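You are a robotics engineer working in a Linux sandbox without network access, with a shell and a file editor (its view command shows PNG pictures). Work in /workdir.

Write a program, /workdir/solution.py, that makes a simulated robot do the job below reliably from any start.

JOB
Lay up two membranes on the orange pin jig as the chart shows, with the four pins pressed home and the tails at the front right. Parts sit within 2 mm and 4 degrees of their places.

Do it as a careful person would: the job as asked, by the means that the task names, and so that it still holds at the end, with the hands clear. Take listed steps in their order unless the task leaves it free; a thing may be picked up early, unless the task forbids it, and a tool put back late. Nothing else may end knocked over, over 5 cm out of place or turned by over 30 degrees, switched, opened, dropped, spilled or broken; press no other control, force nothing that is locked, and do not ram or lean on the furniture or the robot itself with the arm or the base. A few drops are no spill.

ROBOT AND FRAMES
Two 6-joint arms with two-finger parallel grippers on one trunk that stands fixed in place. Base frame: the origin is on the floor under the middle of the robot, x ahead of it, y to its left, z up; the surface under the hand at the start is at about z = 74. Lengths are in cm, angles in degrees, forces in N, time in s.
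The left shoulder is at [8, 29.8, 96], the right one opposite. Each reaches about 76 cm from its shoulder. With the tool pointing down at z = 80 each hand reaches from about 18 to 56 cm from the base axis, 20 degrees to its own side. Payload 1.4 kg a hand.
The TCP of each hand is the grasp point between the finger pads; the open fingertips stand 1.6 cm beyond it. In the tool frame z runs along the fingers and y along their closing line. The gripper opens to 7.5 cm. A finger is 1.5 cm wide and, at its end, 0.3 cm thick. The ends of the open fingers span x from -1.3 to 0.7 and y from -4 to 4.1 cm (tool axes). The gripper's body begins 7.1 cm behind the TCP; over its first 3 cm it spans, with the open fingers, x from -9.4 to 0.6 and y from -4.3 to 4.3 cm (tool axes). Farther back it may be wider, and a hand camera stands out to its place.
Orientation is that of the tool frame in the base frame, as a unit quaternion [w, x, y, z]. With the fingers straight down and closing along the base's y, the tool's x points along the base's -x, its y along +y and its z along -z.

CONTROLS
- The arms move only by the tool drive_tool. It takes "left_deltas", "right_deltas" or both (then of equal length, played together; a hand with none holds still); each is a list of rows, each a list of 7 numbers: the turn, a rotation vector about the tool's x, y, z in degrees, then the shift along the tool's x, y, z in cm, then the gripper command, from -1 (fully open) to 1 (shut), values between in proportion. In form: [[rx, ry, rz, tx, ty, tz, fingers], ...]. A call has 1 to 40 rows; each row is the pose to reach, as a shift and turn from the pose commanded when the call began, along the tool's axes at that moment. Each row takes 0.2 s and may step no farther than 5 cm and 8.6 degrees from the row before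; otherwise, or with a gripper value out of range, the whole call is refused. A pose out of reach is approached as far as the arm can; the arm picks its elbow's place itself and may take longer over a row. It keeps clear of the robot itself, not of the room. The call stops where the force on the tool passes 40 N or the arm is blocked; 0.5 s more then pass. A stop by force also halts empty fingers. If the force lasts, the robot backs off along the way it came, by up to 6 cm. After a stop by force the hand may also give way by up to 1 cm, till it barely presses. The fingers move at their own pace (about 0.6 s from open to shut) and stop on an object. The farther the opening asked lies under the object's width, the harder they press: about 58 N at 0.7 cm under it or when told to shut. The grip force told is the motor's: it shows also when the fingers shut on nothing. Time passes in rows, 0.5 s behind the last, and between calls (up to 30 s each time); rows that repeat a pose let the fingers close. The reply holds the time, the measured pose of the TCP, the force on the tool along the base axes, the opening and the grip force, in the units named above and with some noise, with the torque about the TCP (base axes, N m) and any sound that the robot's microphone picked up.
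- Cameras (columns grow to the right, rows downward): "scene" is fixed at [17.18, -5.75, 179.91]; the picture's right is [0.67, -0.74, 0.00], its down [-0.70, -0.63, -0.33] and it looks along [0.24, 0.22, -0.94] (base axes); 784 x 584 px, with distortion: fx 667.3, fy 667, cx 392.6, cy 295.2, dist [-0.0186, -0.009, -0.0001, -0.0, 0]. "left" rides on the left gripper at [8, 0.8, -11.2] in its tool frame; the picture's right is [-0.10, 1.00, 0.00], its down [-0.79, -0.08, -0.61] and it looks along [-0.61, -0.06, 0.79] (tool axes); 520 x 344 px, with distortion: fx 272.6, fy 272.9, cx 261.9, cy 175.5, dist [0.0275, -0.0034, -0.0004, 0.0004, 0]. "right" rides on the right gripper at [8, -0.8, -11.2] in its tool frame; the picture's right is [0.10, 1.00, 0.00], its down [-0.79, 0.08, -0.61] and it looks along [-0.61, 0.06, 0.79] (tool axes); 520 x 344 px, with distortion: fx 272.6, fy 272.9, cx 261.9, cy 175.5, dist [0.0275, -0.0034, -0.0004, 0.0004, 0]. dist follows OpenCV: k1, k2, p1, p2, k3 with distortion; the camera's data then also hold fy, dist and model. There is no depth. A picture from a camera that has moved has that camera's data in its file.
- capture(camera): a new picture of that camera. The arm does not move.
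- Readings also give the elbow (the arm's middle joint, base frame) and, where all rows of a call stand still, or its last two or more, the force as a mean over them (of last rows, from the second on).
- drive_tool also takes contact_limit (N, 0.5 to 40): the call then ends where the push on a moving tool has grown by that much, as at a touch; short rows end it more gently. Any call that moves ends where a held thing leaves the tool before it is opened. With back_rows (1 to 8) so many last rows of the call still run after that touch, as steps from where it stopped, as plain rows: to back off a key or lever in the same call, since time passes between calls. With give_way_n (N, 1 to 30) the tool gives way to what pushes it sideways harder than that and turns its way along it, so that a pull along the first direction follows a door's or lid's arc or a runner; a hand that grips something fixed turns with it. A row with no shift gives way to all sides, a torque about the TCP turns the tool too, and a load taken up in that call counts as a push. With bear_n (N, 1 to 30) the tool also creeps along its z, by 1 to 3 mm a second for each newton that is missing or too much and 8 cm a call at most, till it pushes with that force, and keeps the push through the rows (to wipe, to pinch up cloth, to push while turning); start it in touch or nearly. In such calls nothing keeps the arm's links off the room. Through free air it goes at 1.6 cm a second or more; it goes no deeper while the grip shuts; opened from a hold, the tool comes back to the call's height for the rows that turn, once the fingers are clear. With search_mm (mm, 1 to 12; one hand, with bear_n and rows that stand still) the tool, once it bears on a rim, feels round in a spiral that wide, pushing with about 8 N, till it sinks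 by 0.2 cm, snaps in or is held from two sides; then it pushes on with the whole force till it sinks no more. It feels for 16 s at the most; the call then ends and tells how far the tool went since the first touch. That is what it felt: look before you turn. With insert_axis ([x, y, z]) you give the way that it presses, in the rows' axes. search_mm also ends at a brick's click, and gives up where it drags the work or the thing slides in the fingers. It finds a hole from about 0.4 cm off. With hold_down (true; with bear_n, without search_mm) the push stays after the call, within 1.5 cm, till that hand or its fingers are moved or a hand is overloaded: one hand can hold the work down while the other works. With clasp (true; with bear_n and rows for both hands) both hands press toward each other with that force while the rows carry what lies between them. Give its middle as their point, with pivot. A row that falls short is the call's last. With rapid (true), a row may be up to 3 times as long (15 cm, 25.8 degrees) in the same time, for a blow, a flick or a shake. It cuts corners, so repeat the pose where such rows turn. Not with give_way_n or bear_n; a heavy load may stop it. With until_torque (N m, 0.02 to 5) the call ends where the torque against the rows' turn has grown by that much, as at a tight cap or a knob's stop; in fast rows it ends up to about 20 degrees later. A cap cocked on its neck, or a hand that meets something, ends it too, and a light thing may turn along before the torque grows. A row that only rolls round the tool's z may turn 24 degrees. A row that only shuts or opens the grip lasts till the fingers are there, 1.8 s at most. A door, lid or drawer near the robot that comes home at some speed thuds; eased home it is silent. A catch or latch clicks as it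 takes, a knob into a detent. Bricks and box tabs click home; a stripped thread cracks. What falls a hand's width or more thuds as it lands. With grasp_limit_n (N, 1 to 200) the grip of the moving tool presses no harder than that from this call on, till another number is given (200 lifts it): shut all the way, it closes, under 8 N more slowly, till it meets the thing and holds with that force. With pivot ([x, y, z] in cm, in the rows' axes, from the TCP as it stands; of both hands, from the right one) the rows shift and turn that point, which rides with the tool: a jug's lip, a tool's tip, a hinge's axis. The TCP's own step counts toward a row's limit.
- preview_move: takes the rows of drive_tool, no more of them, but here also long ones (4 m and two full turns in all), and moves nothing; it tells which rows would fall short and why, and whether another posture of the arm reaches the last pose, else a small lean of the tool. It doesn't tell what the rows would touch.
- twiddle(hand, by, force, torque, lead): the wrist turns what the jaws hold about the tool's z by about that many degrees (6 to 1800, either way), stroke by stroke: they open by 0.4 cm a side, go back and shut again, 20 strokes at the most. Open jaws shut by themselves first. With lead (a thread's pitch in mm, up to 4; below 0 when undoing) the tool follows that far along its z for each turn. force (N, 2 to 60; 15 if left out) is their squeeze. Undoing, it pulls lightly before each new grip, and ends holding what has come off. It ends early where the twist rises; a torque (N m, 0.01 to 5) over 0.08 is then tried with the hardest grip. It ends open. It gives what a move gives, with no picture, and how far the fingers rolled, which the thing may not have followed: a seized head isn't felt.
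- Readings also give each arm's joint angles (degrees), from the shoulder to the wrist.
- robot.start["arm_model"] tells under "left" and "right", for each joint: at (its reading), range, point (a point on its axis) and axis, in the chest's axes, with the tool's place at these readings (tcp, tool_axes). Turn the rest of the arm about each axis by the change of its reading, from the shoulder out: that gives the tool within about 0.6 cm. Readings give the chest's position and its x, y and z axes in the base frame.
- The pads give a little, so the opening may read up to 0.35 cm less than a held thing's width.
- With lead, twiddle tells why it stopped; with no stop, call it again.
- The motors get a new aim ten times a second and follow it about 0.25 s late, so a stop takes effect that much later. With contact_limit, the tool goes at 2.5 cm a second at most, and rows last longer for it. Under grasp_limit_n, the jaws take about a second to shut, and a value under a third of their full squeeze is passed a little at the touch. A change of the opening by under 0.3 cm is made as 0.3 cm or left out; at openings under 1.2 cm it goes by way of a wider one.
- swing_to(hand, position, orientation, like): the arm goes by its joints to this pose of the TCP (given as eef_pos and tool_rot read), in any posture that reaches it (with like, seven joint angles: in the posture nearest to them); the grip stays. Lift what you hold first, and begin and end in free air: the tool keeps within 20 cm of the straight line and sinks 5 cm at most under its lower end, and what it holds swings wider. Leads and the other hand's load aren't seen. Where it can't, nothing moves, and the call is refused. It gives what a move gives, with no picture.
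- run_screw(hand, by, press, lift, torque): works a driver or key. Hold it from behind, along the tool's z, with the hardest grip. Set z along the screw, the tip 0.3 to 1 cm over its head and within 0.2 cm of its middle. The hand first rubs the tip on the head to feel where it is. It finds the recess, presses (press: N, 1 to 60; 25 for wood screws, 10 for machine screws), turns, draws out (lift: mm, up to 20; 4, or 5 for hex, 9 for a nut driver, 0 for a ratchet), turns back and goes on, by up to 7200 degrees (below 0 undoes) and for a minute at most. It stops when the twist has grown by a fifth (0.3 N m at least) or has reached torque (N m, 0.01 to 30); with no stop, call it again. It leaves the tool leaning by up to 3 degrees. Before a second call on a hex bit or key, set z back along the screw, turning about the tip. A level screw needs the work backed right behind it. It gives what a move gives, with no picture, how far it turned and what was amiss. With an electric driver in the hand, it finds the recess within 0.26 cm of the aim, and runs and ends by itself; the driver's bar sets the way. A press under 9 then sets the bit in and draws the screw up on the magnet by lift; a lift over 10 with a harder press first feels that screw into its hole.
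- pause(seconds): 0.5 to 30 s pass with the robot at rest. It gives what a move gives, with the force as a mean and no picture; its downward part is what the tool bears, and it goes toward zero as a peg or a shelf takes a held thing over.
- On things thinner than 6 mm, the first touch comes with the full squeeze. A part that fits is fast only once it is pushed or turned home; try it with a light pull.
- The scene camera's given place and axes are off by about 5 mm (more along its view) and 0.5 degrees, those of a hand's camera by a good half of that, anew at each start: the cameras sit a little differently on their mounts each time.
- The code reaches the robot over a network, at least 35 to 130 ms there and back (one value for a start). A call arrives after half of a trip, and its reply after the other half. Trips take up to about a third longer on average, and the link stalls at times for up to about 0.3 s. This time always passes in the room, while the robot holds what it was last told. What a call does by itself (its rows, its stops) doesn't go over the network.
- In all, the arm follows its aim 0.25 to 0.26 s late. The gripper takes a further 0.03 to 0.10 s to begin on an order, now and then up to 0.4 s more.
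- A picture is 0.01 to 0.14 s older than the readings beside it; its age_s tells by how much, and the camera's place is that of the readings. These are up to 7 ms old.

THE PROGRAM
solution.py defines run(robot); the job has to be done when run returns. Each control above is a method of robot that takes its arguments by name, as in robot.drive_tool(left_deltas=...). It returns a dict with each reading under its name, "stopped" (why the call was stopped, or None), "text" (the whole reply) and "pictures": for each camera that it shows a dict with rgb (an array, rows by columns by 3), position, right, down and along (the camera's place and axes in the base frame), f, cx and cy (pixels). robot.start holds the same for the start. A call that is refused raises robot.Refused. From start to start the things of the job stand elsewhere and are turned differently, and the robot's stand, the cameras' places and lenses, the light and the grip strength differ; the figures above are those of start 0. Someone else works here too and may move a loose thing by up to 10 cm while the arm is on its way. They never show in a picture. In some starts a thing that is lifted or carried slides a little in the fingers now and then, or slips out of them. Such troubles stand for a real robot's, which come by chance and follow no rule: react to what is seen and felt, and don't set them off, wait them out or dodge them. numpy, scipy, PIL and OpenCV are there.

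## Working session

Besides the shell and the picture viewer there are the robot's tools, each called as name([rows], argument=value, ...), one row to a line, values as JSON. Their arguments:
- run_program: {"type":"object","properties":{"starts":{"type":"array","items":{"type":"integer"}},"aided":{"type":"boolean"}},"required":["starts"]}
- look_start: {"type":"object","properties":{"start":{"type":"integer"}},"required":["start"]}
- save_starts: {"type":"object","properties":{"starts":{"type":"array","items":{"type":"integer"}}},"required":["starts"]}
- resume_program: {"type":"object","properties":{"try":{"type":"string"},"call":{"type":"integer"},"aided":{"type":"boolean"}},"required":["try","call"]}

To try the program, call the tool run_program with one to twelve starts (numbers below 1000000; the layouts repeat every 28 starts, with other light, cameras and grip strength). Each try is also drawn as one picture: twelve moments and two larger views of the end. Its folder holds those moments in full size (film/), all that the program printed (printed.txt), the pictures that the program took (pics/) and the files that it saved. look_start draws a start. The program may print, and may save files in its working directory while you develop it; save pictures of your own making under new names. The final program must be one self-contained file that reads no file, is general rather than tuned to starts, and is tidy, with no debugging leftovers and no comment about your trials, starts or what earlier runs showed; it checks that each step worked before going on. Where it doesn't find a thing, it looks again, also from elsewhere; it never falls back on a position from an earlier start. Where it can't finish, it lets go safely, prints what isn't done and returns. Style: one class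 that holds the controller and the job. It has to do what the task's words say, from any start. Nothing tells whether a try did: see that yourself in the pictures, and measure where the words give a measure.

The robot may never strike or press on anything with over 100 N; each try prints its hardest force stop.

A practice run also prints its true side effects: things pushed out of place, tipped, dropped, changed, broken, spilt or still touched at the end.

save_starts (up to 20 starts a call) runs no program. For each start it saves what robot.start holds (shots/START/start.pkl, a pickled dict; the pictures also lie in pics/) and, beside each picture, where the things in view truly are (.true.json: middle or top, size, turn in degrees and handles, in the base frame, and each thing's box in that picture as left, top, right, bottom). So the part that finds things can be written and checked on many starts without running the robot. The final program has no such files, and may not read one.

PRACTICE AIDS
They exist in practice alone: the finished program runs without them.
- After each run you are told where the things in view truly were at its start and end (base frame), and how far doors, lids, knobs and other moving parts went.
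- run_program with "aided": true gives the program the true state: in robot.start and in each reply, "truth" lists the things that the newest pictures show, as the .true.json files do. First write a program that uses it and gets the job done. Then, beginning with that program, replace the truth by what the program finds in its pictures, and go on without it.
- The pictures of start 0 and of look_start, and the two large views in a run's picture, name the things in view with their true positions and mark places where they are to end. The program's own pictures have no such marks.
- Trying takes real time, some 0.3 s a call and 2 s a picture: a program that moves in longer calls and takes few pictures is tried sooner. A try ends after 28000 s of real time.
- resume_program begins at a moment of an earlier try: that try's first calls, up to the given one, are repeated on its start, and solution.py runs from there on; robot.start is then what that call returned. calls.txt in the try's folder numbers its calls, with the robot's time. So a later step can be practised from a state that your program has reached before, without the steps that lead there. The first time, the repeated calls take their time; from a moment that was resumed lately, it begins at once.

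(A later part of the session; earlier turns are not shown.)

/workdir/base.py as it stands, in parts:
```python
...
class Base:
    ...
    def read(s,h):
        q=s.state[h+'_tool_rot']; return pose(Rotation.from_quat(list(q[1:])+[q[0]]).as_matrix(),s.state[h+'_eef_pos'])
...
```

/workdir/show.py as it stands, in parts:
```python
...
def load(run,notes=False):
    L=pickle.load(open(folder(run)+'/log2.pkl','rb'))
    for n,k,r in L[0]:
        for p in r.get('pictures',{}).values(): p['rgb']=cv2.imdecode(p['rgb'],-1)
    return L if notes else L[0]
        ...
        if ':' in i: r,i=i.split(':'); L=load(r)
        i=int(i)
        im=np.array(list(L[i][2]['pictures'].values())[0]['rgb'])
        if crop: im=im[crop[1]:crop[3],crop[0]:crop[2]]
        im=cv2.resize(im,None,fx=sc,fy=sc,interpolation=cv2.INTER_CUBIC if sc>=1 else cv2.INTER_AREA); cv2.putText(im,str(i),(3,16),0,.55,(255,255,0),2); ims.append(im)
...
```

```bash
                    self.note("pecked", foot, self.state[hand.name + "_force"])
            if foot is None:
                return False
            if foot[2] < -0.15 or attempt % 4 == 3:
                self.press(hand, PIN_PUSH, wait=9, search_mm=4)
                snapped = "snap" in self.state["text"]
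                foot = look()
                self.note("pressed", snapped, foot)
                if foot is None or snapped or foot[2] < 0.15 - PIN_DEPTH:
                    return snapped or foot is not None
            chances *= 1 - 0.9 * np.exp(-((spots - foot[:2]) ** 2).sum(1) / 0.13 ** 2)
            self.rise(hand, 1.2 - foot[2])
            foot = look()
        return False

    def set_pin(self, index):
        """Bring a pin to this bush and press it home."""
        plan = None
        for _ in range(TRIES):
            if plan and plan.hand.load:
                self.look_at(plan.hand, self.part("jig"))
            else:
                self.sockets = [(kind, foot) for kind, foot in self.sockets if kind != "pin" or self.known("pin")]
                if not self.sockets and not (self.known("rest") and self.look_for_pins()):
                    self.sockets = [("block", shift(x, 0, -PIN_DEPTH)) for x in SOCKETS]
                plan = self.plan_pin(BUSHES[index])
                if plan is None:
                    break
                self.note("pin plan", index, 0, plan.hand.name, plan.pitch, plan.socket, round(plan.cost, 1))
                self.take_pin(plan)
            if plan.hand.load and self.press_pin(plan.hand, BUSHES[index], plan.pitch):
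                self.pins.append(index)
                self.let_go(plan.hand, PIN_GAP)
                return
        raise RuntimeError("a pin could not be set")

    # ------------------------------------------------------------ films

    def half(self, index):
        return self.part("jig").frame @ shift(*HALVES[index])

    def waiting(self, kind):
        """The halves on which a film of this kind comes next."""
        return [index for index, stack in enumerate(self.stacks) if len(stack) == LAYERS.index(kind)]

    def plan_lean(self, hand, place, grip):
        """The cost of the best lean of a film, held by `grip`, over a place, and that lean as a pose."""
        best = (np.inf, np.eye(4))
        for cost, roll, pitch in LEANS:
            lean = shift(y=HOLES[0][1]) @ turn(roll, pitch) @ shift(y=-HOLES[0][1])
            if cost < best[0] and abs((lean @ grip)[2, 1]) < 0.27:
                cost += self.strain(hand, [place @ shift(z=height) @ lean @ grip for height in (1, 3)], FILM_GAP)
                best = min(best, (cost, lean), key=lambda entry: entry[0])
        return best

    def plan_film(self, hand, film, index):
        """The easiest grip with which a hand can take a film to a half of the jig."""
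        best = SimpleNamespace(cost=np.inf, film=film, index=index)
        if max(distance(frame, shift(*hand.arm.base)) for frame in (film.frame, self.half(index))) > 70:
            return best
        grips = sorted((abs(x) / 3 + abs(pitch) / 10 + abs(roll) / (0.3 if film.loose else 2), x, heading, pitch, roll)
                       for x in (0, -2.5, 2.5, -5, 5) for heading in (0, 180)
                       for pitch in (0, 10, 20, 28, -10, -20) for roll in (0, 5, -5, 10, -10))
        for cost, x, heading, pitch, roll in grips:
            if cost >= best.cost:
                break
            grip = grip_pose(x, -0.5 if film.loose else abs(roll) / 60 - 0.85, heading, pitch, roll)
            cost += self.strain(hand, [shift(z=height) @ film.frame @ grip for height in (0, 2)], FILM_GAP)
            if cost < best.cost:
                cost += self.plan_lean(hand, self.half(index), grip)[0]
            if cost < best.cost:
                best = SimpleNamespace(cost=cost, film=film, index=index, hand=hand, grip=grip)
                best.text = (x, heading, pitch, roll)  # dev
        return best

    def plan_layer(self, kind):
        """A plan for each film of this kind that is still to be laid, the easiest first."""
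        choices = [[min((self.plan_film(hand, film, index) for hand in self.hands), key=lambda plan: plan.cost)
                    for film, index in zip(self.known(kind), order)]
                   for order in itertools.permutations(self.waiting(kind))]
        plans = min(choices, key=lambda plans: sum(
            min(plan.cost, 100) + distance(shift(*self.hands[int(plan.film.frame[1, 3] < self.half(0)[1, 3])].arm.base),
                                           self.half(plan.index)) * (not np.isfinite(plan.cost)) for plan in plans))
        return sorted(plans, key=lambda plan: (not plan.film.loose, plan.cost))

    def take_film(self, plan):
        hand, film = plan.hand, plan.film
        if not self.approach(hand, film, plan.grip, FILM_GAP):
            return
        self.drive(hand, width=0, wait=3, grasp_limit_n=FILM_SQUEEZE)
        if not self.holds(hand, film.kind):
            self.note("empty grip", self.opening(hand))
            self.let_go(hand, FILM_GAP)
            film.loose, film.rest = True, None
            return
        self.forget(film)
        frame = inv(self.tool(hand)) @ film.frame
        frame = shift(y=-(frame @ shift(inv(frame)[0, 3]))[1, 3]) @ frame
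        hand.load = SimpleNamespace(kind=film.kind, frame=frame, origin=self.tool(hand))
        self.see(hand)
        self.rise(hand, 2)

    def thread_film(self, hand, index):
        """Line the held film up over a half and lower its holes onto the pins."""
        jig, film = self.part("jig"), hand.load

        def over(height):
            lean = self.plan_lean(hand, self.half(index), inv(film.frame))[1]
            return self.half(index) @ shift(z=height) @ lean @ inv(film.frame)

        def look():
            if hand.load and self.measure(hand, jig):
                self.note("holes", (apply(inv(self.half(index)) @ self.tool(hand) @ film.frame, np.c_[HOLES, (0, 0)]) - np.c_[HOLES, (0, 0)]).ravel())
                return holes_off(inv(self.half(index)) @ self.tool(hand) @ film.frame)
            return None

        self.travel(hand, over(CARRY_Z - PLATE_Z + 1))
        for attempt in range(TRIES):
            off = look()
            if off is None or off.aside > 4:
                return False
            if off.aside > 0.15 + 0.02 * attempt or off.lower > 3.1:
                self.drive(hand, over(2.7), step=1.5, wait=1)
                continue
            tips = apply(over(0), [(x, y, 1.6) for x in (-0.7, 0.5) for y in (-3, 3)])
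            low = max(0.6, PLATE_Z + 0.2 - tips[:, 2].min())
            for _ in range(2):
                self.drive(hand, over(low), step=0.5, wait=1)
                off = look()
                if off is None:
                    return False
                if off.aside > 0.35 or off.upper < low + 0.3:
                    break
            if off.aside < 0.35 and off.upper < 1.85:
                return True
            self.rise(hand, 2.3)
        return False

    def laid_pose(self, view, kind, index):
        """The pose on the jig of a film that the picture shows flat on the pins of a half; or None."""
        place, fits = inv(view.pose) @ self.half(index) @ shift(z=0.08 * (LAYERS.index(kind) + 1)), []
        for left, right in ((0, 0), (1.9, 0), (0, 1.9), (1.9, 1.9)):
            guess = place @ shift(z=(left + right) / 2) @ turn(y=3.6 * (left - right))
            fit = track(view, guess, MODELS[kind], (3, 3, 2, 0.5, 0.5, 0.5), signed=False)
            self.note("  laid?", left, right, fit and (round(fit.fit, 2), round(fit.score), np.array(fit.share), np.array(list(vars(holes_off(inv(place) @ fit.frame)).values())), kind_fits(view, fit.frame, kind), tab_is_missing(view, fit.frame)))
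            if fit and fit.fit > (0.6 if left or right else 0.5) and kind_fits(view, fit.frame, kind):
                fits += [] if kind == "clear" and tab_is_missing(view, fit.frame) else [fit]
        fit = best_fit(fits)
        off = fit and holes_off(inv(place) @ fit.frame)
        self.note("laid", kind, "fit %.2f" % (fit.fit if fit else 0), off and np.array(list(vars(off).values())), "[]" * (not fit))
        if not fit or off.aside > 0.5 or off.upper > 0.9:
            return None
        return flattened(inv(self.part("jig").frame) @ view.pose @ fit.frame, 0.08 * (LAYERS.index(kind) + 1))

    def check_film(self, hand, film):
        """Look at a film that has left the hand.  It joins a stack if it lies flat on the pins."""
        for index in self.waiting(film.kind):
            for _ in range(2 if distance(film.frame, self.half(index)) < 4 else 0):
                view = self.look_at(hand, self.part("jig"))
                frame = view and self.laid_pose(view, film.kind, index)
                if frame is not None:
                    self.stacks[index].append(frame)
                    self.forget(film)
                    return True
                hand = self.hands[hand is self.hands[0]]
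        self.look_at(hand, film)
        return False

    def lay_film(self, kind):
        """Bring one film of this kind onto a half that waits for it."""
        for _ in range(TRIES):
            if self.lacking(kind) > 0:
                self.look_around(kind)
            plan = self.plan_layer(kind)[0]
            if self.ease(plan):
                continue
            if not np.isfinite(plan.cost):
                break
            self.note("film plan", kind, plan.hand.name, plan.index, plan.text, plan.film.loose, round(plan.cost, 1))
            hand = plan.hand
            self.take_film(plan)
            for _ in range(3):
                if hand.load and self.thread_film(hand, plan.index):
                    self.let_go(hand, 6.6)
                elif hand.load:
                    self.look_at(hand, self.part("jig"))
            self.put_back(hand)
            if any(film.loose and self.check_film(hand, film) for film in self.known(kind)):
                return
        raise RuntimeError(f"a {kind} film could not be laid")

    # ------------------------------------------------------------ the whole job

    def prepare(self):
        """Find everything, and let each hand learn its error from the jig."""
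        self.look_around("jig", "block", *LAYERS)
        for green in self.known("green"):
            films = [min(self.known(kind), key=lambda film: distance(film.frame, green.frame)) for kind in LAYERS]
            rest = self.add("rest", level(*np.mean([film.frame[:3, 3] for film in films], 0), yaw_of(green.frame)))
            for film in films:
                film.rest = rest
        for hand in self.hands[::-1]:
            for _ in range(3):
                if self.look_at(hand, self.part("jig")):
                    break
        self.wall = max(self.wall, apply(self.part("jig").frame, footprint("jig"))[:, 0].max() + 2)
        self.sockets = [("block", shift(x, 0, -PIN_DEPTH)) for x in SOCKETS]

    def jig_is_turned(self):
        return abs(wrap(yaw_of(self.part("jig").frame) - JIG_YAW)) > 45

    def run(self):
        try:
            self.prepare()
            for index in range(len(BUSHES)):
                self.set_pin(index)
            if self.jig_is_turned():
                self.turn_jig()
            for kind in LAYERS:
                while self.waiting(kind):
                    self.lay_film(kind)
        except (RuntimeError, self.robot.Refused) as trouble:
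            print("Not finished:", trouble)
        for hand in self.hands:
            self.put_back(hand)
            self.park(hand)


def run(robot):
    MembraneJob(robot).run()
E
python3 - <<'E'
s=open('/workdir/p1_vision.py').read()
s=s.replace('''def search(view''','''def best_fit(fits):
    return max(filter(None, fits), key=lambda fit: fit.score, default=None)


def search(view''')
s=s.replace("    return max(fits, key=lambda fit: fit.score, default=None)\n\n\ndef find_fingers","    return best_fit(fits)\n\n\ndef find_fingers")
s=s.replace("    fit = max(filter(None, fits), key=lambda fit: fit.score, default=None)\n    return shift(*(fit","    fit = best_fit(fits)\n    return shift(*(fit")
s=s.replace('''# ---------------------------------------------------------------- edge models''','''def holes_off(frame):
    """How far the holes of a film at this pose, in the frame of its place, lie beside and above their bushes."""
    holes = np.c_[HOLES, (0, 0)]
    miss = apply(frame, holes) - holes
    return SimpleNamespace(aside=norm(miss[:, :2], axis=1).max(), lower=miss[:, 2].min(), upper=miss[:, 2].max())


# ---------------------------------------------------------------- edge models''')
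open('/workdir/p1_vision.py','w').write(s)
s=open('/workdir/rep.py').read()
s=s.replace("'haul','pull')","'haul','pull','ease','stroke')")
open('/workdir/rep.py','w').write(s)
E
sh mk.sh
```

```text
(no output)
```

run_program(starts=[25,2,21,15], aided=true)

```text
start 25: the program ran to its end; ended at 296 s after 191 calls; force stops 0; side effects: none; picture: runs/024_start25/film.png
truly, at the start (base frame, cm): pin jig middle [47.1, 5.0, 74.6], turned 92.0 degrees; clear keypad film middle [34.7, 33.6, 76.0], turned -89.0 degrees; green keypad film middle [43.7, 33.7, 76.0], turned -89.0 degrees; white spacer film middle [52.7, 35.7, 76.0], turned -89.0 degrees; white spacer film middle [35.6, -22.4, 76.0], turned -82.0 degrees; clear keypad film middle [44.8, -23.0, 76.0], turned -82.0 degrees; green keypad film middle [53.7, -21.7, 76.0], turned -82.0 degrees; register pin middle [34.0, 9.5, 75.5], turned -38.0 degrees; register pin middle [33.2, 0.4, 75.7], turned -86.0 degrees; register pin middle [33.4, -3.0, 75.7], turned -86.0 degrees; register pin middle [33.7, -6.4, 75.7], turned -86.0 degrees; pin block middle [33.3, -1.3, 74.6], turned -86.0 degrees; film rest middle [44.6, -21.1, 75.0], turned -82.0 degrees; film rest middle [43.7, 35.6, 75.0], turned -89.0 degrees
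truly, at the end (base frame, cm): pin jig middle [47.1, 5.0, 74.6], turned 92.0 degrees; clear keypad film middle [34.7, 33.6, 76.0], turned -89.0 degrees; green keypad film middle [51.3, 5.8, 75.2], turned 92.0 degrees; white spacer film middle [52.7, 35.7, 76.0], turned -89.0 degrees; white spacer film middle [35.6, -22.4, 76.0], turned -82.0 degrees; clear keypad film middle [44.8, -23.0, 76.0], turned -82.0 degrees; green keypad film middle [53.7, -21.7, 76.0], turned -82.0 degrees; register pin middle [49.8, 11.7, 75.7], turned -25.0 degrees; register pin middle [41.4, 11.5, 75.7], turned -108.0 degrees; register pin middle [50.3, -4.0, 75.7], turned -69.0 degrees; register pin middle [41.9, -4.3, 75.7], turned -63.0 degrees; film rest middle [43.7, 35.6, 75.0], turned -89.0 degrees; film rest middle [44.6, -21.1, 75.0], turned -82.0 degrees
Not finished: could not find: green

start 2: the program ran to its end; ended at 705 s after 456 calls; force stops 0; side effects: none; picture: runs/024_start2/film.png
truly, at the start (base frame, cm): pin jig middle [52.9, 2.2, 74.6], turned 103.0 degrees; clear keypad film middle [37.5, 29.6, 76.0], turned -83.0 degrees; green keypad film middle [46.4, 30.6, 76.0], turned -83.0 degrees; white spacer film middle [55.2, 33.6, 76.0], turned -83.0 degrees; white spacer film middle [33.4, -27.0, 76.0], turned -83.0 degrees; clear keypad film middle [42.6, -27.8, 76.0], turned -83.0 degrees; green keypad film middle [51.5, -26.7, 76.0], turned -83.0 degrees; register pin middle [32.2, 10.4, 75.7], turned -82.0 degrees; register pin middle [32.7, 7.1, 75.7], turned -82.0 degrees; register pin middle [33.2, 3.7, 75.7], turned -82.0 degrees; register pin middle [36.8, -9.1, 75.5], turned -173.0 degrees; pin block middle [32.9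, 5.4, 74.6], turned -82.0 degrees; film rest middle [42.3, -25.9, 75.0], turned -83.0 degrees; film rest middle [46.2, 32.5, 75.0], turned -83.0 degrees
truly, at the end (base frame, cm): pin jig middle [48.6, -5.0, 74.6], turned 137.0 degrees; clear keypad film middle [37.5, 29.6, 76.0], turned -83.0 degrees; green keypad film middle [46.4, 30.6, 76.0], turned -83.0 degrees; white spacer film middle [55.2, 33.6, 76.0], turned -83.0 degrees; white spacer film middle [33.5, -28.0, 76.0], turned -90.0 degrees; clear keypad film middle [42.5, -29.8, 76.0], turned -89.0 degrees; green keypad film middle [45.2, -7.6, 75.2], turned 137.0 degrees; register pin middle [39.9, -4.5, 75.7], turned -82.0 degrees; register pin middle [51.5, -1.2, 75.6], turned 81.0 degrees; door lever middle [8.9, 72.2, 102.1], turned to -0.0 degrees (shut 0.0, open 40.0); film rest middle [42.5, -27.9, 75.0], turned -89.0 degrees; film rest middle [46.2, 32.5, 75.0], turned -83.0 degrees
truly, parts that move: door lever turns from 0 (shut) to 40 (open) degrees: -0 at the start, -0 to -0 on the way, -0 at the end
Not finished: could not find: green

start 21: the program ran to its end; ended at 255 s after 174 calls; force stops 0; side effects: none; picture: runs/024_start21/film.png
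truly, at the start (base frame, cm): pin jig middle [53.5, 19.0, 74.6], turned -90.0 degrees; clear keypad film middle [43.9, 47.8, 76.0], turned -73.0 degrees; green keypad film middle [52.6, 50.4, 76.0], turned -73.0 degrees; white spacer film middle [60.7, 54.8, 76.0], turned -73.0 degrees; white spacer film middle [48.7, -11.5, 76.0], turned -94.0 degrees; clear keypad film middle [57.5, -14.1, 76.0], turned -94.0 degrees; green keypad film middle [66.5, -14.8, 76.0], turned -94.0 degrees; register pin middle [38.1, 15.4, 75.7], turned -86.0 degrees; register pin middle [38.3, 12.0, 75.7], turned -86.0 degrees; register pin middle [38.5, 8.6, 75.7], turned -86.0 degrees; register pin middle [38.8, 5.2, 75.7], turned -86.0 degrees; pin block middle [38.4, 10.3, 74.6], turned -86.0 degrees; film rest middle [52.0, 52.2, 75.0], turned -73.0 degrees
truly, at the end (base frame, cm): pin jig middle [53.5, 19.0, 74.6], turned -90.0 degrees; clear keypad film middle [43.9, 47.8, 76.0], turned -73.0 degrees; green keypad film middle [57.7, 18.4, 75.2], turned -90.0 degrees; white spacer film middle [60.7, 54.8, 76.0], turned -73.0 degrees; white spacer film middle [48.7, -11.5, 76.0], turned -94.0 degrees; clear keypad film middle [57.5, -14.1, 76.0], turned -94.0 degrees; green keypad film middle [66.5, -14.8, 76.0], turned -94.0 degrees; register pin middle [59.0, 28.1, 75.7], turned -94.0 degrees; register pin middle [59.0, 12.3, 75.7], turned -105.0 degrees; register pin middle [50.6, 28.1, 75.7], turned -82.0 degrees; register pin middle [50.6, 12.3, 75.7], turned -98.0 degrees; film rest middle [52.0, 52.2, 75.0], turned -73.0 degrees; pin block middle [38.4, 10.8, 74.6], turned -86.0 degrees
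Not finished: could not find: green

start 15: the program ran to its end; ended at 269 s after 189 calls; force stops 0; side effects: none; picture: runs/024_start15/film.png
truly, at the start (base frame, cm): pin jig middle [48.5, 4.0, 74.6], turned -90.0 degrees; clear keypad film middle [44.9, 32.7, 76.0], turned -85.0 degrees; green keypad film middle [53.9, 33.5, 76.0], turned -85.0 degrees; white spacer film middle [62.7, 36.1, 76.0], turned -85.0 degrees; white spacer film middle [39.5, -27.3, 76.0], turned -71.0 degrees; clear keypad film middle [48.7, -26.3, 76.0], turned -71.0 degrees; green keypad film middle [57.2, -23.4, 76.0], turned -71.0 degrees; register pin middle [33.3, 0.5, 75.7], turned -101.0 degrees; register pin middle [32.7, -2.8, 75.7], turned -101.0 degrees; register pin middle [32.0, -6.2, 75.7], turned -101.0 degrees; register pin middle [31.4, -9.5, 75.7], turned -101.0 degrees; pin block middle [32.4, -4.5, 74.6], turned -101.0 degrees; film rest middle [53.7, 35.4, 75.0], turned -85.0 degrees; film rest middle [48.1, -24.5, 75.0], turned -71.0 degrees
truly, at the end (base frame, cm): pin jig middle [48.6, 3.9, 74.6], turned -90.0 degrees; clear keypad film middle [44.9, 32.7, 76.0], turned -85.0 degrees; green keypad film middle [52.8, 3.2, 75.2], turned -90.0 degrees; white spacer film middle [62.7, 36.1, 76.0], turned -85.0 degrees; white spacer film middle [39.5, -27.3, 76.0], turned -71.0 degrees; clear keypad film middle [48.7, -26.3, 76.0], turned -71.0 degrees; green keypad film middle [57.2, -23.4, 76.0], turned -71.0 degrees; register pin middle [54.1, 13.0, 75.7], turned -102.0 degrees; register pin middle [54.1, -2.8, 75.7], turned -112.0 degrees; register pin middle [45.7, 13.0, 75.7], turned -119.0 degrees; register pin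 middle [45.7, -2.8, 75.7], turned -65.0 degrees; film rest middle [53.7, 35.4, 75.0], turned -85.0 degrees; film rest middle [48.1, -24.5, 75.0], turned -71.0 degrees
Not finished: could not find: green
```

```bash
cd /workdir && grep -v -E "measure (left|right)|load|holes|survey" runs/024_start15/out.txt | tail -22 | cut -c1-220; echo; grep -E "stray|measure pin|haul|stroke|pulled" runs/024_start25/out.txt | cut -c1-200; echo;  grep -E "stray|measure pin|haul|stroke|pulled" runs/024_start2/out.txt | cut -c1-200 | head -70
```

```text
121 over bush [0. 0.] [-0.04 -0.05  0.43]
123 pecked [-0.01  0.05 -0.07] [-1.9, -0.9, 2.0]
125 pecked [ 0.01 -0.03 -0.33] [3.6, 3.7, 3.7]
   # 126 drive_tool ['the right tool went since the first touch: [0.01, 0.0, -0.64]', 'heard: snap', 'stopped in row 10 (right hand): it sank and bears again, or is held from two sides; the commanded pose is now the meas
127 pressed True [ 0.02 -0.03 -1.01]
129 film plan green left 1 (-2.5, 180, 0, 0) False 1.7
141 approached 4 -0.04 0.18 [ 0.12 -0.24 -0.06] False [0.4, 0.1, -2.3]
156   laid? 0 0 (np.float64(0.91), 189, array([0.93, 1.  , 0.53, 0.  ]), array([ 0.08, -0.11, -0.08]), np.False_, np.True_)
156   laid? 1.9 0 (np.float64(0.31), -156, array([0.5 , 0.17, 0.38, 0.  ]), array([ 0.31, -0.11,  1.79]), np.False_, np.True_)
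156   laid? 0 1.9 (np.float64(0.3), -166, array([0.39, 0.25, 0.28, 0.  ]), array([0.3 , 0.11, 2.23]), np.False_, False)
156   laid? 1.9 1.9 (np.float64(0.4), -108, array([0.73, 0.23, 0.28, 0.  ]), array([0.54, 1.38, 1.56]), np.False_, np.True_)
156 laid green fit 0.00 None []
159   laid? 0 0 (np.float64(0.95), 216, array([0.96, 1.  , 0.69, 0.  ]), array([ 0.07, -0.09,  0.03]), np.False_, np.True_)
159   laid? 1.9 0 (np.float64(0.33), -141, array([0.48, 0.22, 0.38, 0.  ]), array([ 0.14, -0.2 ,  1.67]), np.False_, np.True_)
159   laid? 0 1.9 (np.float64(0.36), -118, array([0.54, 0.21, 0.44, 0.  ]), array([0.62, 0.35, 2.2 ]), np.False_, np.True_)
159   laid? 1.9 1.9 (np.float64(0.38), -117, array([0.71, 0.18, 0.28, 0.  ]), array([0.32, 1.8 , 2.18]), np.False_, np.True_)
159 laid green fit 0.00 None []
162 measure failed left green None
164 measure failed left green None
166 measure failed left green None
Not finished: could not find: green
cpu 76

100 stray [33.4  10.43 74.  ] 0.6495098
102 measure pin [33.5  10.03 74.  ] 0.5343547
104 measure pin [33.4   9.93 74.  ] 0.6509242
106 measure pin [33.25  9.98 74.  ] 0.6920284
108 measure pin [33.35  9.98 74.  ] 0.5563285
135 haul block [0. 0.] 0.0

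107 stray [37.   -9.61 74.  ] 0.53020984
109 measure pin [ 37.4  -10.26  74.  ] 0.6657383
111 measure pin [ 37.55 -10.26  74.  ] 0.7129885
113 measure pin [ 37.7  -10.06  74.  ] 0.7400442
115 measure pin [ 37.65 -10.06  74.  ] 0.594557
138 haul block [-4.  0.] 0.0
138 stroke 4 4 -0.0 left
150   pulled [3.5, -4.4, 0.7] [0.06, -0.01, -0.04] 3.91
152   pulled [5.1, -4.7, 0.9] [0.07, 0.06, -0.08] 3.91
154   pulled [4.6, -4.0, 0.3] [0.06, 0.06, -0.02] 3.91
159 haul block [-0.39 -0.42] -1.6974632391217028
159 haul jig [-2.78  0.  ] 0.0
159 stroke 3 3 -2.8894443910359118 left
172   pulled [7.1, -4.3, -0.3] [-0.03, -0.03, -0.07] 0.62
174   pulled [6.9, -4.2, -0.5] [-0.02, 0.0, -0.08] 0.62
179 haul jig [-0.64 -0.91] -1.4280180574999122
179 haul jig [-0.64 -0.91] 169.0201762252549
179 stroke 11 16 -4.378166921540256 left
188   pulled [-3.6, 2.9, -0.1] [-0.02, -0.01, -0.08] 0.64
190   pulled [9.3, -3.5, 0.6] [-0.02, -0.07, -0.05] 0.64
192   pulled [-6.1, 3.4, 0.4] [0.09, -0.11, -0.06] 0.64
194   pulled [4.5, -1.4, 1.3] [0.0, -0.09, -0.04] 0.64
196   pulled [1.6, 1.0, -0.2] [0.02, -0.09, -0.08] 0.64
198   pulled [6.9, -0.7, -2.9] [0.11, -0.08, -0.09] 0.64
200   pulled [1.0, 0.1, -2.2] [0.1, -0.04, -0.09] 0.64
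203   pulled [5.3, 1.1, 4.2] [0.13, -0.02, 0.02] 0.64
205   pulled [-4.8, 8.9, 4.6] [0.08, -0.1, -0.1] 0.64
207   pulled [5.9, 0.2, 5.7] [0.1, -0.01, -0.06] 0.64
212 haul jig [5.33 7.42] 138.68927525484844
212 stroke 12 13 -4.7662975980748685 right
222   pulled [-9.6, -6.3, 0.0] [0.05, -0.02, -0.07] 0.63
224   pulled [-8.1, -6.6, 1.2] [0.01, -0.03, -0.04] 0.63
226   pulled [6.2, 5.7, 2.1] [0.0, -0.1, -0.04] 0.63
228   pulled [7.4, 6.6, 1.5] [0.01, -0.02, -0.01] 0.63
230   pulled [2.1, 2.4, -0.8] [0.04, 0.08, -0.06] 0.63
232   pulled [6.3, 6.2, -1.7] [-0.01, 0.06, -0.06] 0.63
235   pulled [-6.2, -3.8, 0.0] [0.0, 0.08, 0.05] 0.63
237   pulled [5.9, 3.8, -3.1] [-0.07, 0.02, -0.04] 0.63
239   pulled [-3.8, -1.6, 4.0] [-0.05, -0.1, -0.08] 0.63
241   pulled [-3.7, -2.4, 1.5] [-0.03, -0.04, -0.05] 0.63
243   pulled [-1.1, -2.2, 4.3] [-0.03, -0.07, -0.03] 0.63
249 haul jig [5.71 6.77] 138.53495419054752
249 stroke 11 13 -2.726039195665511 left
262 haul jig [5.26 7.4 ] 138.51289688774523
262 stroke 11 13 -3.58504484867601 left
274 haul jig [5.3  7.35] 138.56842441269373
274 stroke 11 13 -3.481292664413564 left
286 haul jig [5.28 7.37] 138.60094287280845
286 stroke 11 13 -3.4986828910834333 left
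298 haul jig [8.03 7.31] 0.0
298 stroke 7 7 -2.4335616331258643 left
312 haul jig [7.87 7.27] -0.3348598735939561
312 stroke 7 7 -2.4335616331258643 left
326 haul jig [7.92 7.27] -0.1876537758047334
326 stroke 7 7 -2.4335616331258643 left
338 haul jig [7.87 7.25] -0.21973021030004247
338 stroke 7 7 -2.4335616331258643 left
352 haul jig [7.88 7.28] -0.2943965783859994
352 stroke 7 7 -2.4335616331258643 left
364 haul jig [7.9 7.3] -0.11708140350529561
364 stroke 7 7 -2.4335616331258643 left
378 haul block [ 3.61 -0.42] -1.6974632391217028
378 stroke 3 3 -0.0 left
380 haul block [5.66 0.11] 11.786232546457825
380 stroke 4 4 -0.0 left
389   pulled [-4.3, 4.0, 2.4] [-0.12, 0.07, -0.08] 3.89
391   pulled [-6.2, 3.4, 5.1] [-0.14, 0.0, -0.26] 3.89
393   pulled [-7.5, 5.2, 1.3] [-0.02, 0.02, -0.13] 3.89
398 haul block [-0.23  0.22] -1.4449101565191995
```

```bash
cd /workdir && python3 show.py 24_15 3 0.8 156 159 24_2:187 24_2:197 24_2:206 24_2:261; sed -n '/^249 haul/,/^262 haul/p' runs/024_start2/out.txt | cut -c1-230; grep -E "^(18[0-9]|19[0-9]|20[0-9]) measure" runs/024_start2/out.txt | sed 's/.*tilt/tilt/' | cut -c1-200
```

```text
249 haul jig [5.71 6.77] 138.53495419054752
249 stroke 11 13 -2.726039195665511 left
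252 measure left jig fit 0.98 n 297 [1.   0.99 0.95 0.  ] tilt 0.8 d [0.   0.   0.11] moved [-0.41  0.12  0.  ] -0.6 at [44.85 -5.58 75.2 ] 131
254 measure left jig fit 0.98 n 246 [1.   0.98 0.94 0.  ] tilt 0.4 d [0.   0.   0.02] moved [-0.06  0.1   0.  ] -0.2 at [44.81 -5.69 75.2 ] 131
256 measure left jig fit 0.96 n 217 [1.   0.97 0.88 0.  ] tilt 0.0 d [0. 0. 0.] moved [-0.01  0.05  0.  ] 0.1 at [44.78 -5.73 75.2 ] 131
256 approached 2 0.02 0.10 [-0.07  0.04  0.17] False [2.8, -2.3, 0.9]
262 measure left jig fit 0.96 n 391 [1.   0.96 0.91 0.  ] tilt 0.8 d [ 0.    0.   -0.13] moved [-0.3  -0.19  0.  ] 0.6 at [45.12 -5.83 75.2 ] 131
262 haul jig [5.26 7.4 ] 138.51289688774523
tilt 0.4 d [ 0.    0.   -0.11] moved [0.23 0.39 0.  ] -0.7 at [50.59  2.64 75.2 ] 100
tilt 0.2 d [0.   0.   0.04] moved [-0.09  0.1   0.  ] -0.1 at [50.51  2.53 75.2 ] 100
tilt 0.0 d [ 0.    0.   -0.01] moved [-0.06  0.02  0.  ] 0.0 at [50.5   2.46 75.2 ] 100
tilt 0.0 d [-0.    0.   -0.07] moved [-0.03  0.04  0.  ] -0.1 at [50.46  2.43 75.2 ] 100
tilt 0.3 d [0.   0.   0.02] moved [0.04 0.41 0.  ] 0.9 at [50.06  2.4  75.2 ] 101
tilt 0.2 d [ 0.    0.   -0.03] moved [0.07 1.17 0.  ] 4.1 at [48.89  2.24 75.2 ] 105
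tilt 0.3 d [0.   0.   0.12] moved [-0.05  1.27  0.  ] 4.7 at [47.68  1.86 75.2 ] 110
tilt 0.1 d [0.   0.   0.07] moved [-0.17  1.01  0.  ] 3.7 at [46.78  1.35 75.2 ] 114
tilt 0.2 d [0.   0.   0.11] moved [-0.34  0.98  0.  ] 2.9 at [46.02  0.65 75.2 ] 116
tilt 0.4 d [-0.    0.    0.08] moved [-0.84  1.21  0.  ] 4.0 at [45.31 -0.64 75.2 ] 120
tilt 0.1 d [-0.    0.    0.04] moved [-0.22  0.28  0.  ] 0.8 at [45.19 -0.97 75.2 ] 121
tilt 0.5 d [-0.    0.   -0.34] moved [-1.75  0.98  0.  ] 1.4 at [45.26 -2.97 75.2 ] 123
tilt 0.2 d [0.   0.   0.01] moved [-1.4   1.54  0.  ] 5.8 at [44.71 -4.98 75.2 ] 128Traceback (most recent call last):
  File "/workdir/show.py", line 22, in <module>
    im=np.array(list(L[i][2]['pictures'].values())[0]['rgb'])
                ~~~~~~~~~~~~~~~~~~~~~~~~~~~~~~~~~~^^^
IndexError: list index out of range
```

View /workdir/pics/a.png

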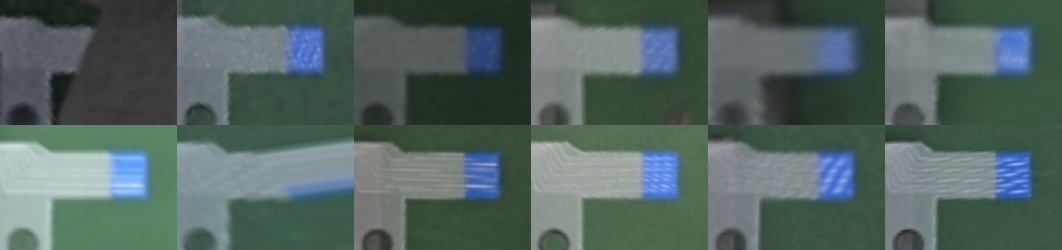

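```bash
cd /workdir && python3 - <<'E'
s=open('show.py').read()
s=s.replace("        i=int(i)\n","        i=int(i)\n        while L[i][0]!='capture': i+=1\n")
open('show.py','w').write(s)
E
python3 show.py 24_15 3 0.8 156 159 24_2:187 24_2:206 24_2:211 24_2:256
```

```text
(no output)
```

View /workdir/pics/a.png

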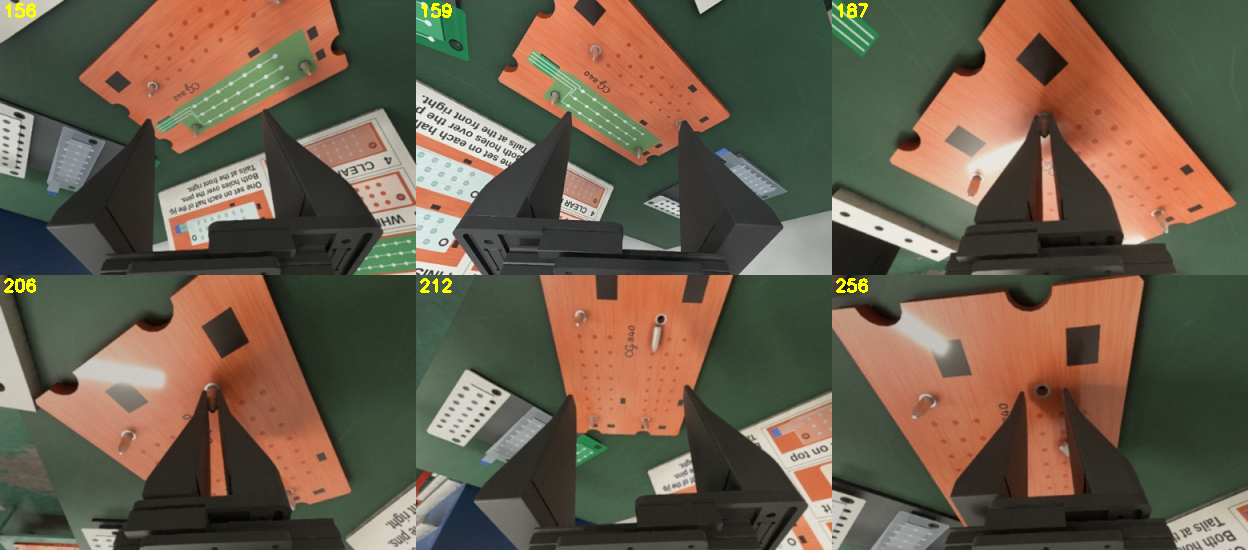

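```bash
cd /workdir && tail -32 runs/022_start25/out.txt | cut -c1-190; python3 - <<'E'
from t3 import *
from show import *
L,N=load('22_25',True)
idx=[i for i,l in enumerate(L) if l[0]=='capture'][-9:]
print(idx)
E
```

```text
0 mount left [-0.53 -0.6  14.09]
0 mount right [ 0.57 -0.45 13.4 ]
4 survey jig (np.float64(1.0), np.float64(1.0), array([46.35,  5.72, 75.5 ]), 91.91272049807385)
4 survey white (np.float64(1.0), np.float64(1.0), array([51.8 , 36.37, 76.5 ]), -89.10985063031367)
4 survey white (np.float64(1.0), np.float64(1.0), array([ 34.95, -21.64,  76.57]), -81.31207560702764)
4 survey green (np.float64(0.99), np.float64(1.0), array([ 52.78, -18.98,  76.14]), -81.1870089338319)
4 survey green (np.float64(0.98), np.float64(1.0), array([42.89, 36.32, 76.3 ]), -89.14095930805381)
4 survey clear (np.float64(0.99), np.float64(1.0), array([ 43.84, -20.3 ,  76.47]), -81.2460404300113)
4 survey clear (np.float64(0.91), np.float64(1.0), array([33.79, 35.98, 76.89]), -89.13080493921163)
4 survey block (np.float64(1.0), np.float64(1.0), array([32.65, -0.57, 75.6 ]), -85.52550898114615)
7 mount right [ 0.58 -0.47 13.44]
7 measure right jig fit 1.00 n 444 [1. 1. 1. 0.] tilt 3.8 d [-1.02  1.54  0.23] moved [-0. -0.  0.] 0.0
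10 mount left [-0.48 -0.53 14.01]
10 measure left jig fit 1.00 n 420 [1. 1. 1. 0.] tilt 2.6 d [-1.03  0.36  0.07] moved [-0.  0.  0.] -0.0
13 measure right jig fit 1.00 n 360 [1. 1. 1. 0.] tilt 1.0 d [ 0.   -0.   -0.26] moved [-0.18 -0.19 -0.  ] -0.0
16 measure right jig fit 1.00 n 295 [1. 1. 1. 0.] tilt 0.2 d [0.   0.   0.01] moved [ 0.07 -0.02  0.  ] -0.1
20 measure right jig fit 1.00 n 152 [1. 1. 1. 0.] tilt 0.8 d [ 0.    0.   -0.09] moved [-0.05  0.29  0.  ] 0.4
24 measure right jig fit 1.00 n 331 [1. 1. 1. 0.] tilt 1.5 d [0.   0.   0.11] moved [-0.01 -0.62  0.  ] -0.5
27 mount right [ 0.58 -0.46 13.42]
27 measure right jig fit 1.00 n 320 [1. 1. 1. 0.] tilt 1.6 d [ 0.    0.   -0.15] moved [0.1  0.83 0.  ] 0.3
29 mount right [ 0.57 -0.47 13.42]
29 measure right jig fit 1.00 n 190 [1. 1. 1. 0.] tilt 0.2 d [-0.    0.    0.08] moved [0.19 0.22 0.  ] 0.3
31 mount right [ 0.59 -0.48 13.44]
31 measure right jig fit 1.00 n 135 [1. 1. 1. 0.] tilt 0.3 d [0.   0.   0.16] moved [-0.04  0.01  0.  ] -0.0
33 measure right jig fit 0.99 n 139 [1.   1.   0.97 0.  ] tilt 0.6 d [ 0.  -0.   0.3] moved [-0.14  0.24 -0.  ] 0.0
33 approached 3 1.12 0.12 [ 0.57  0.39 -0.23] True [0.3, -0.6, 27.4]
   # 34 drive_tool ['stopped in row 1 (right hand): the force on the tool passed its limit at 40 N (the readings are from after the stop); the commanded pose is now the measured one']
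shut [-8.1, -3.5, 6.2] [0.09, -0.13, 0.04] 1.6
36 measure right jig fit 0.99 n 141 [1.   1.   0.95 0.  ] tilt 0.9 d [ 0.    0.   -0.45] moved [-0.04 -0.49  0.  ] -0.3
up2 [4.1, 3.5, -1.9] [-0.02, -0.06, -0.02] 0.0
up4 [0.3, 0.8, -2.4] [-0.04, -0.06, 0.01] 0.0
cpu 9
[33, 36, 39, 42, 43, 45, 47, 48, 54]
```

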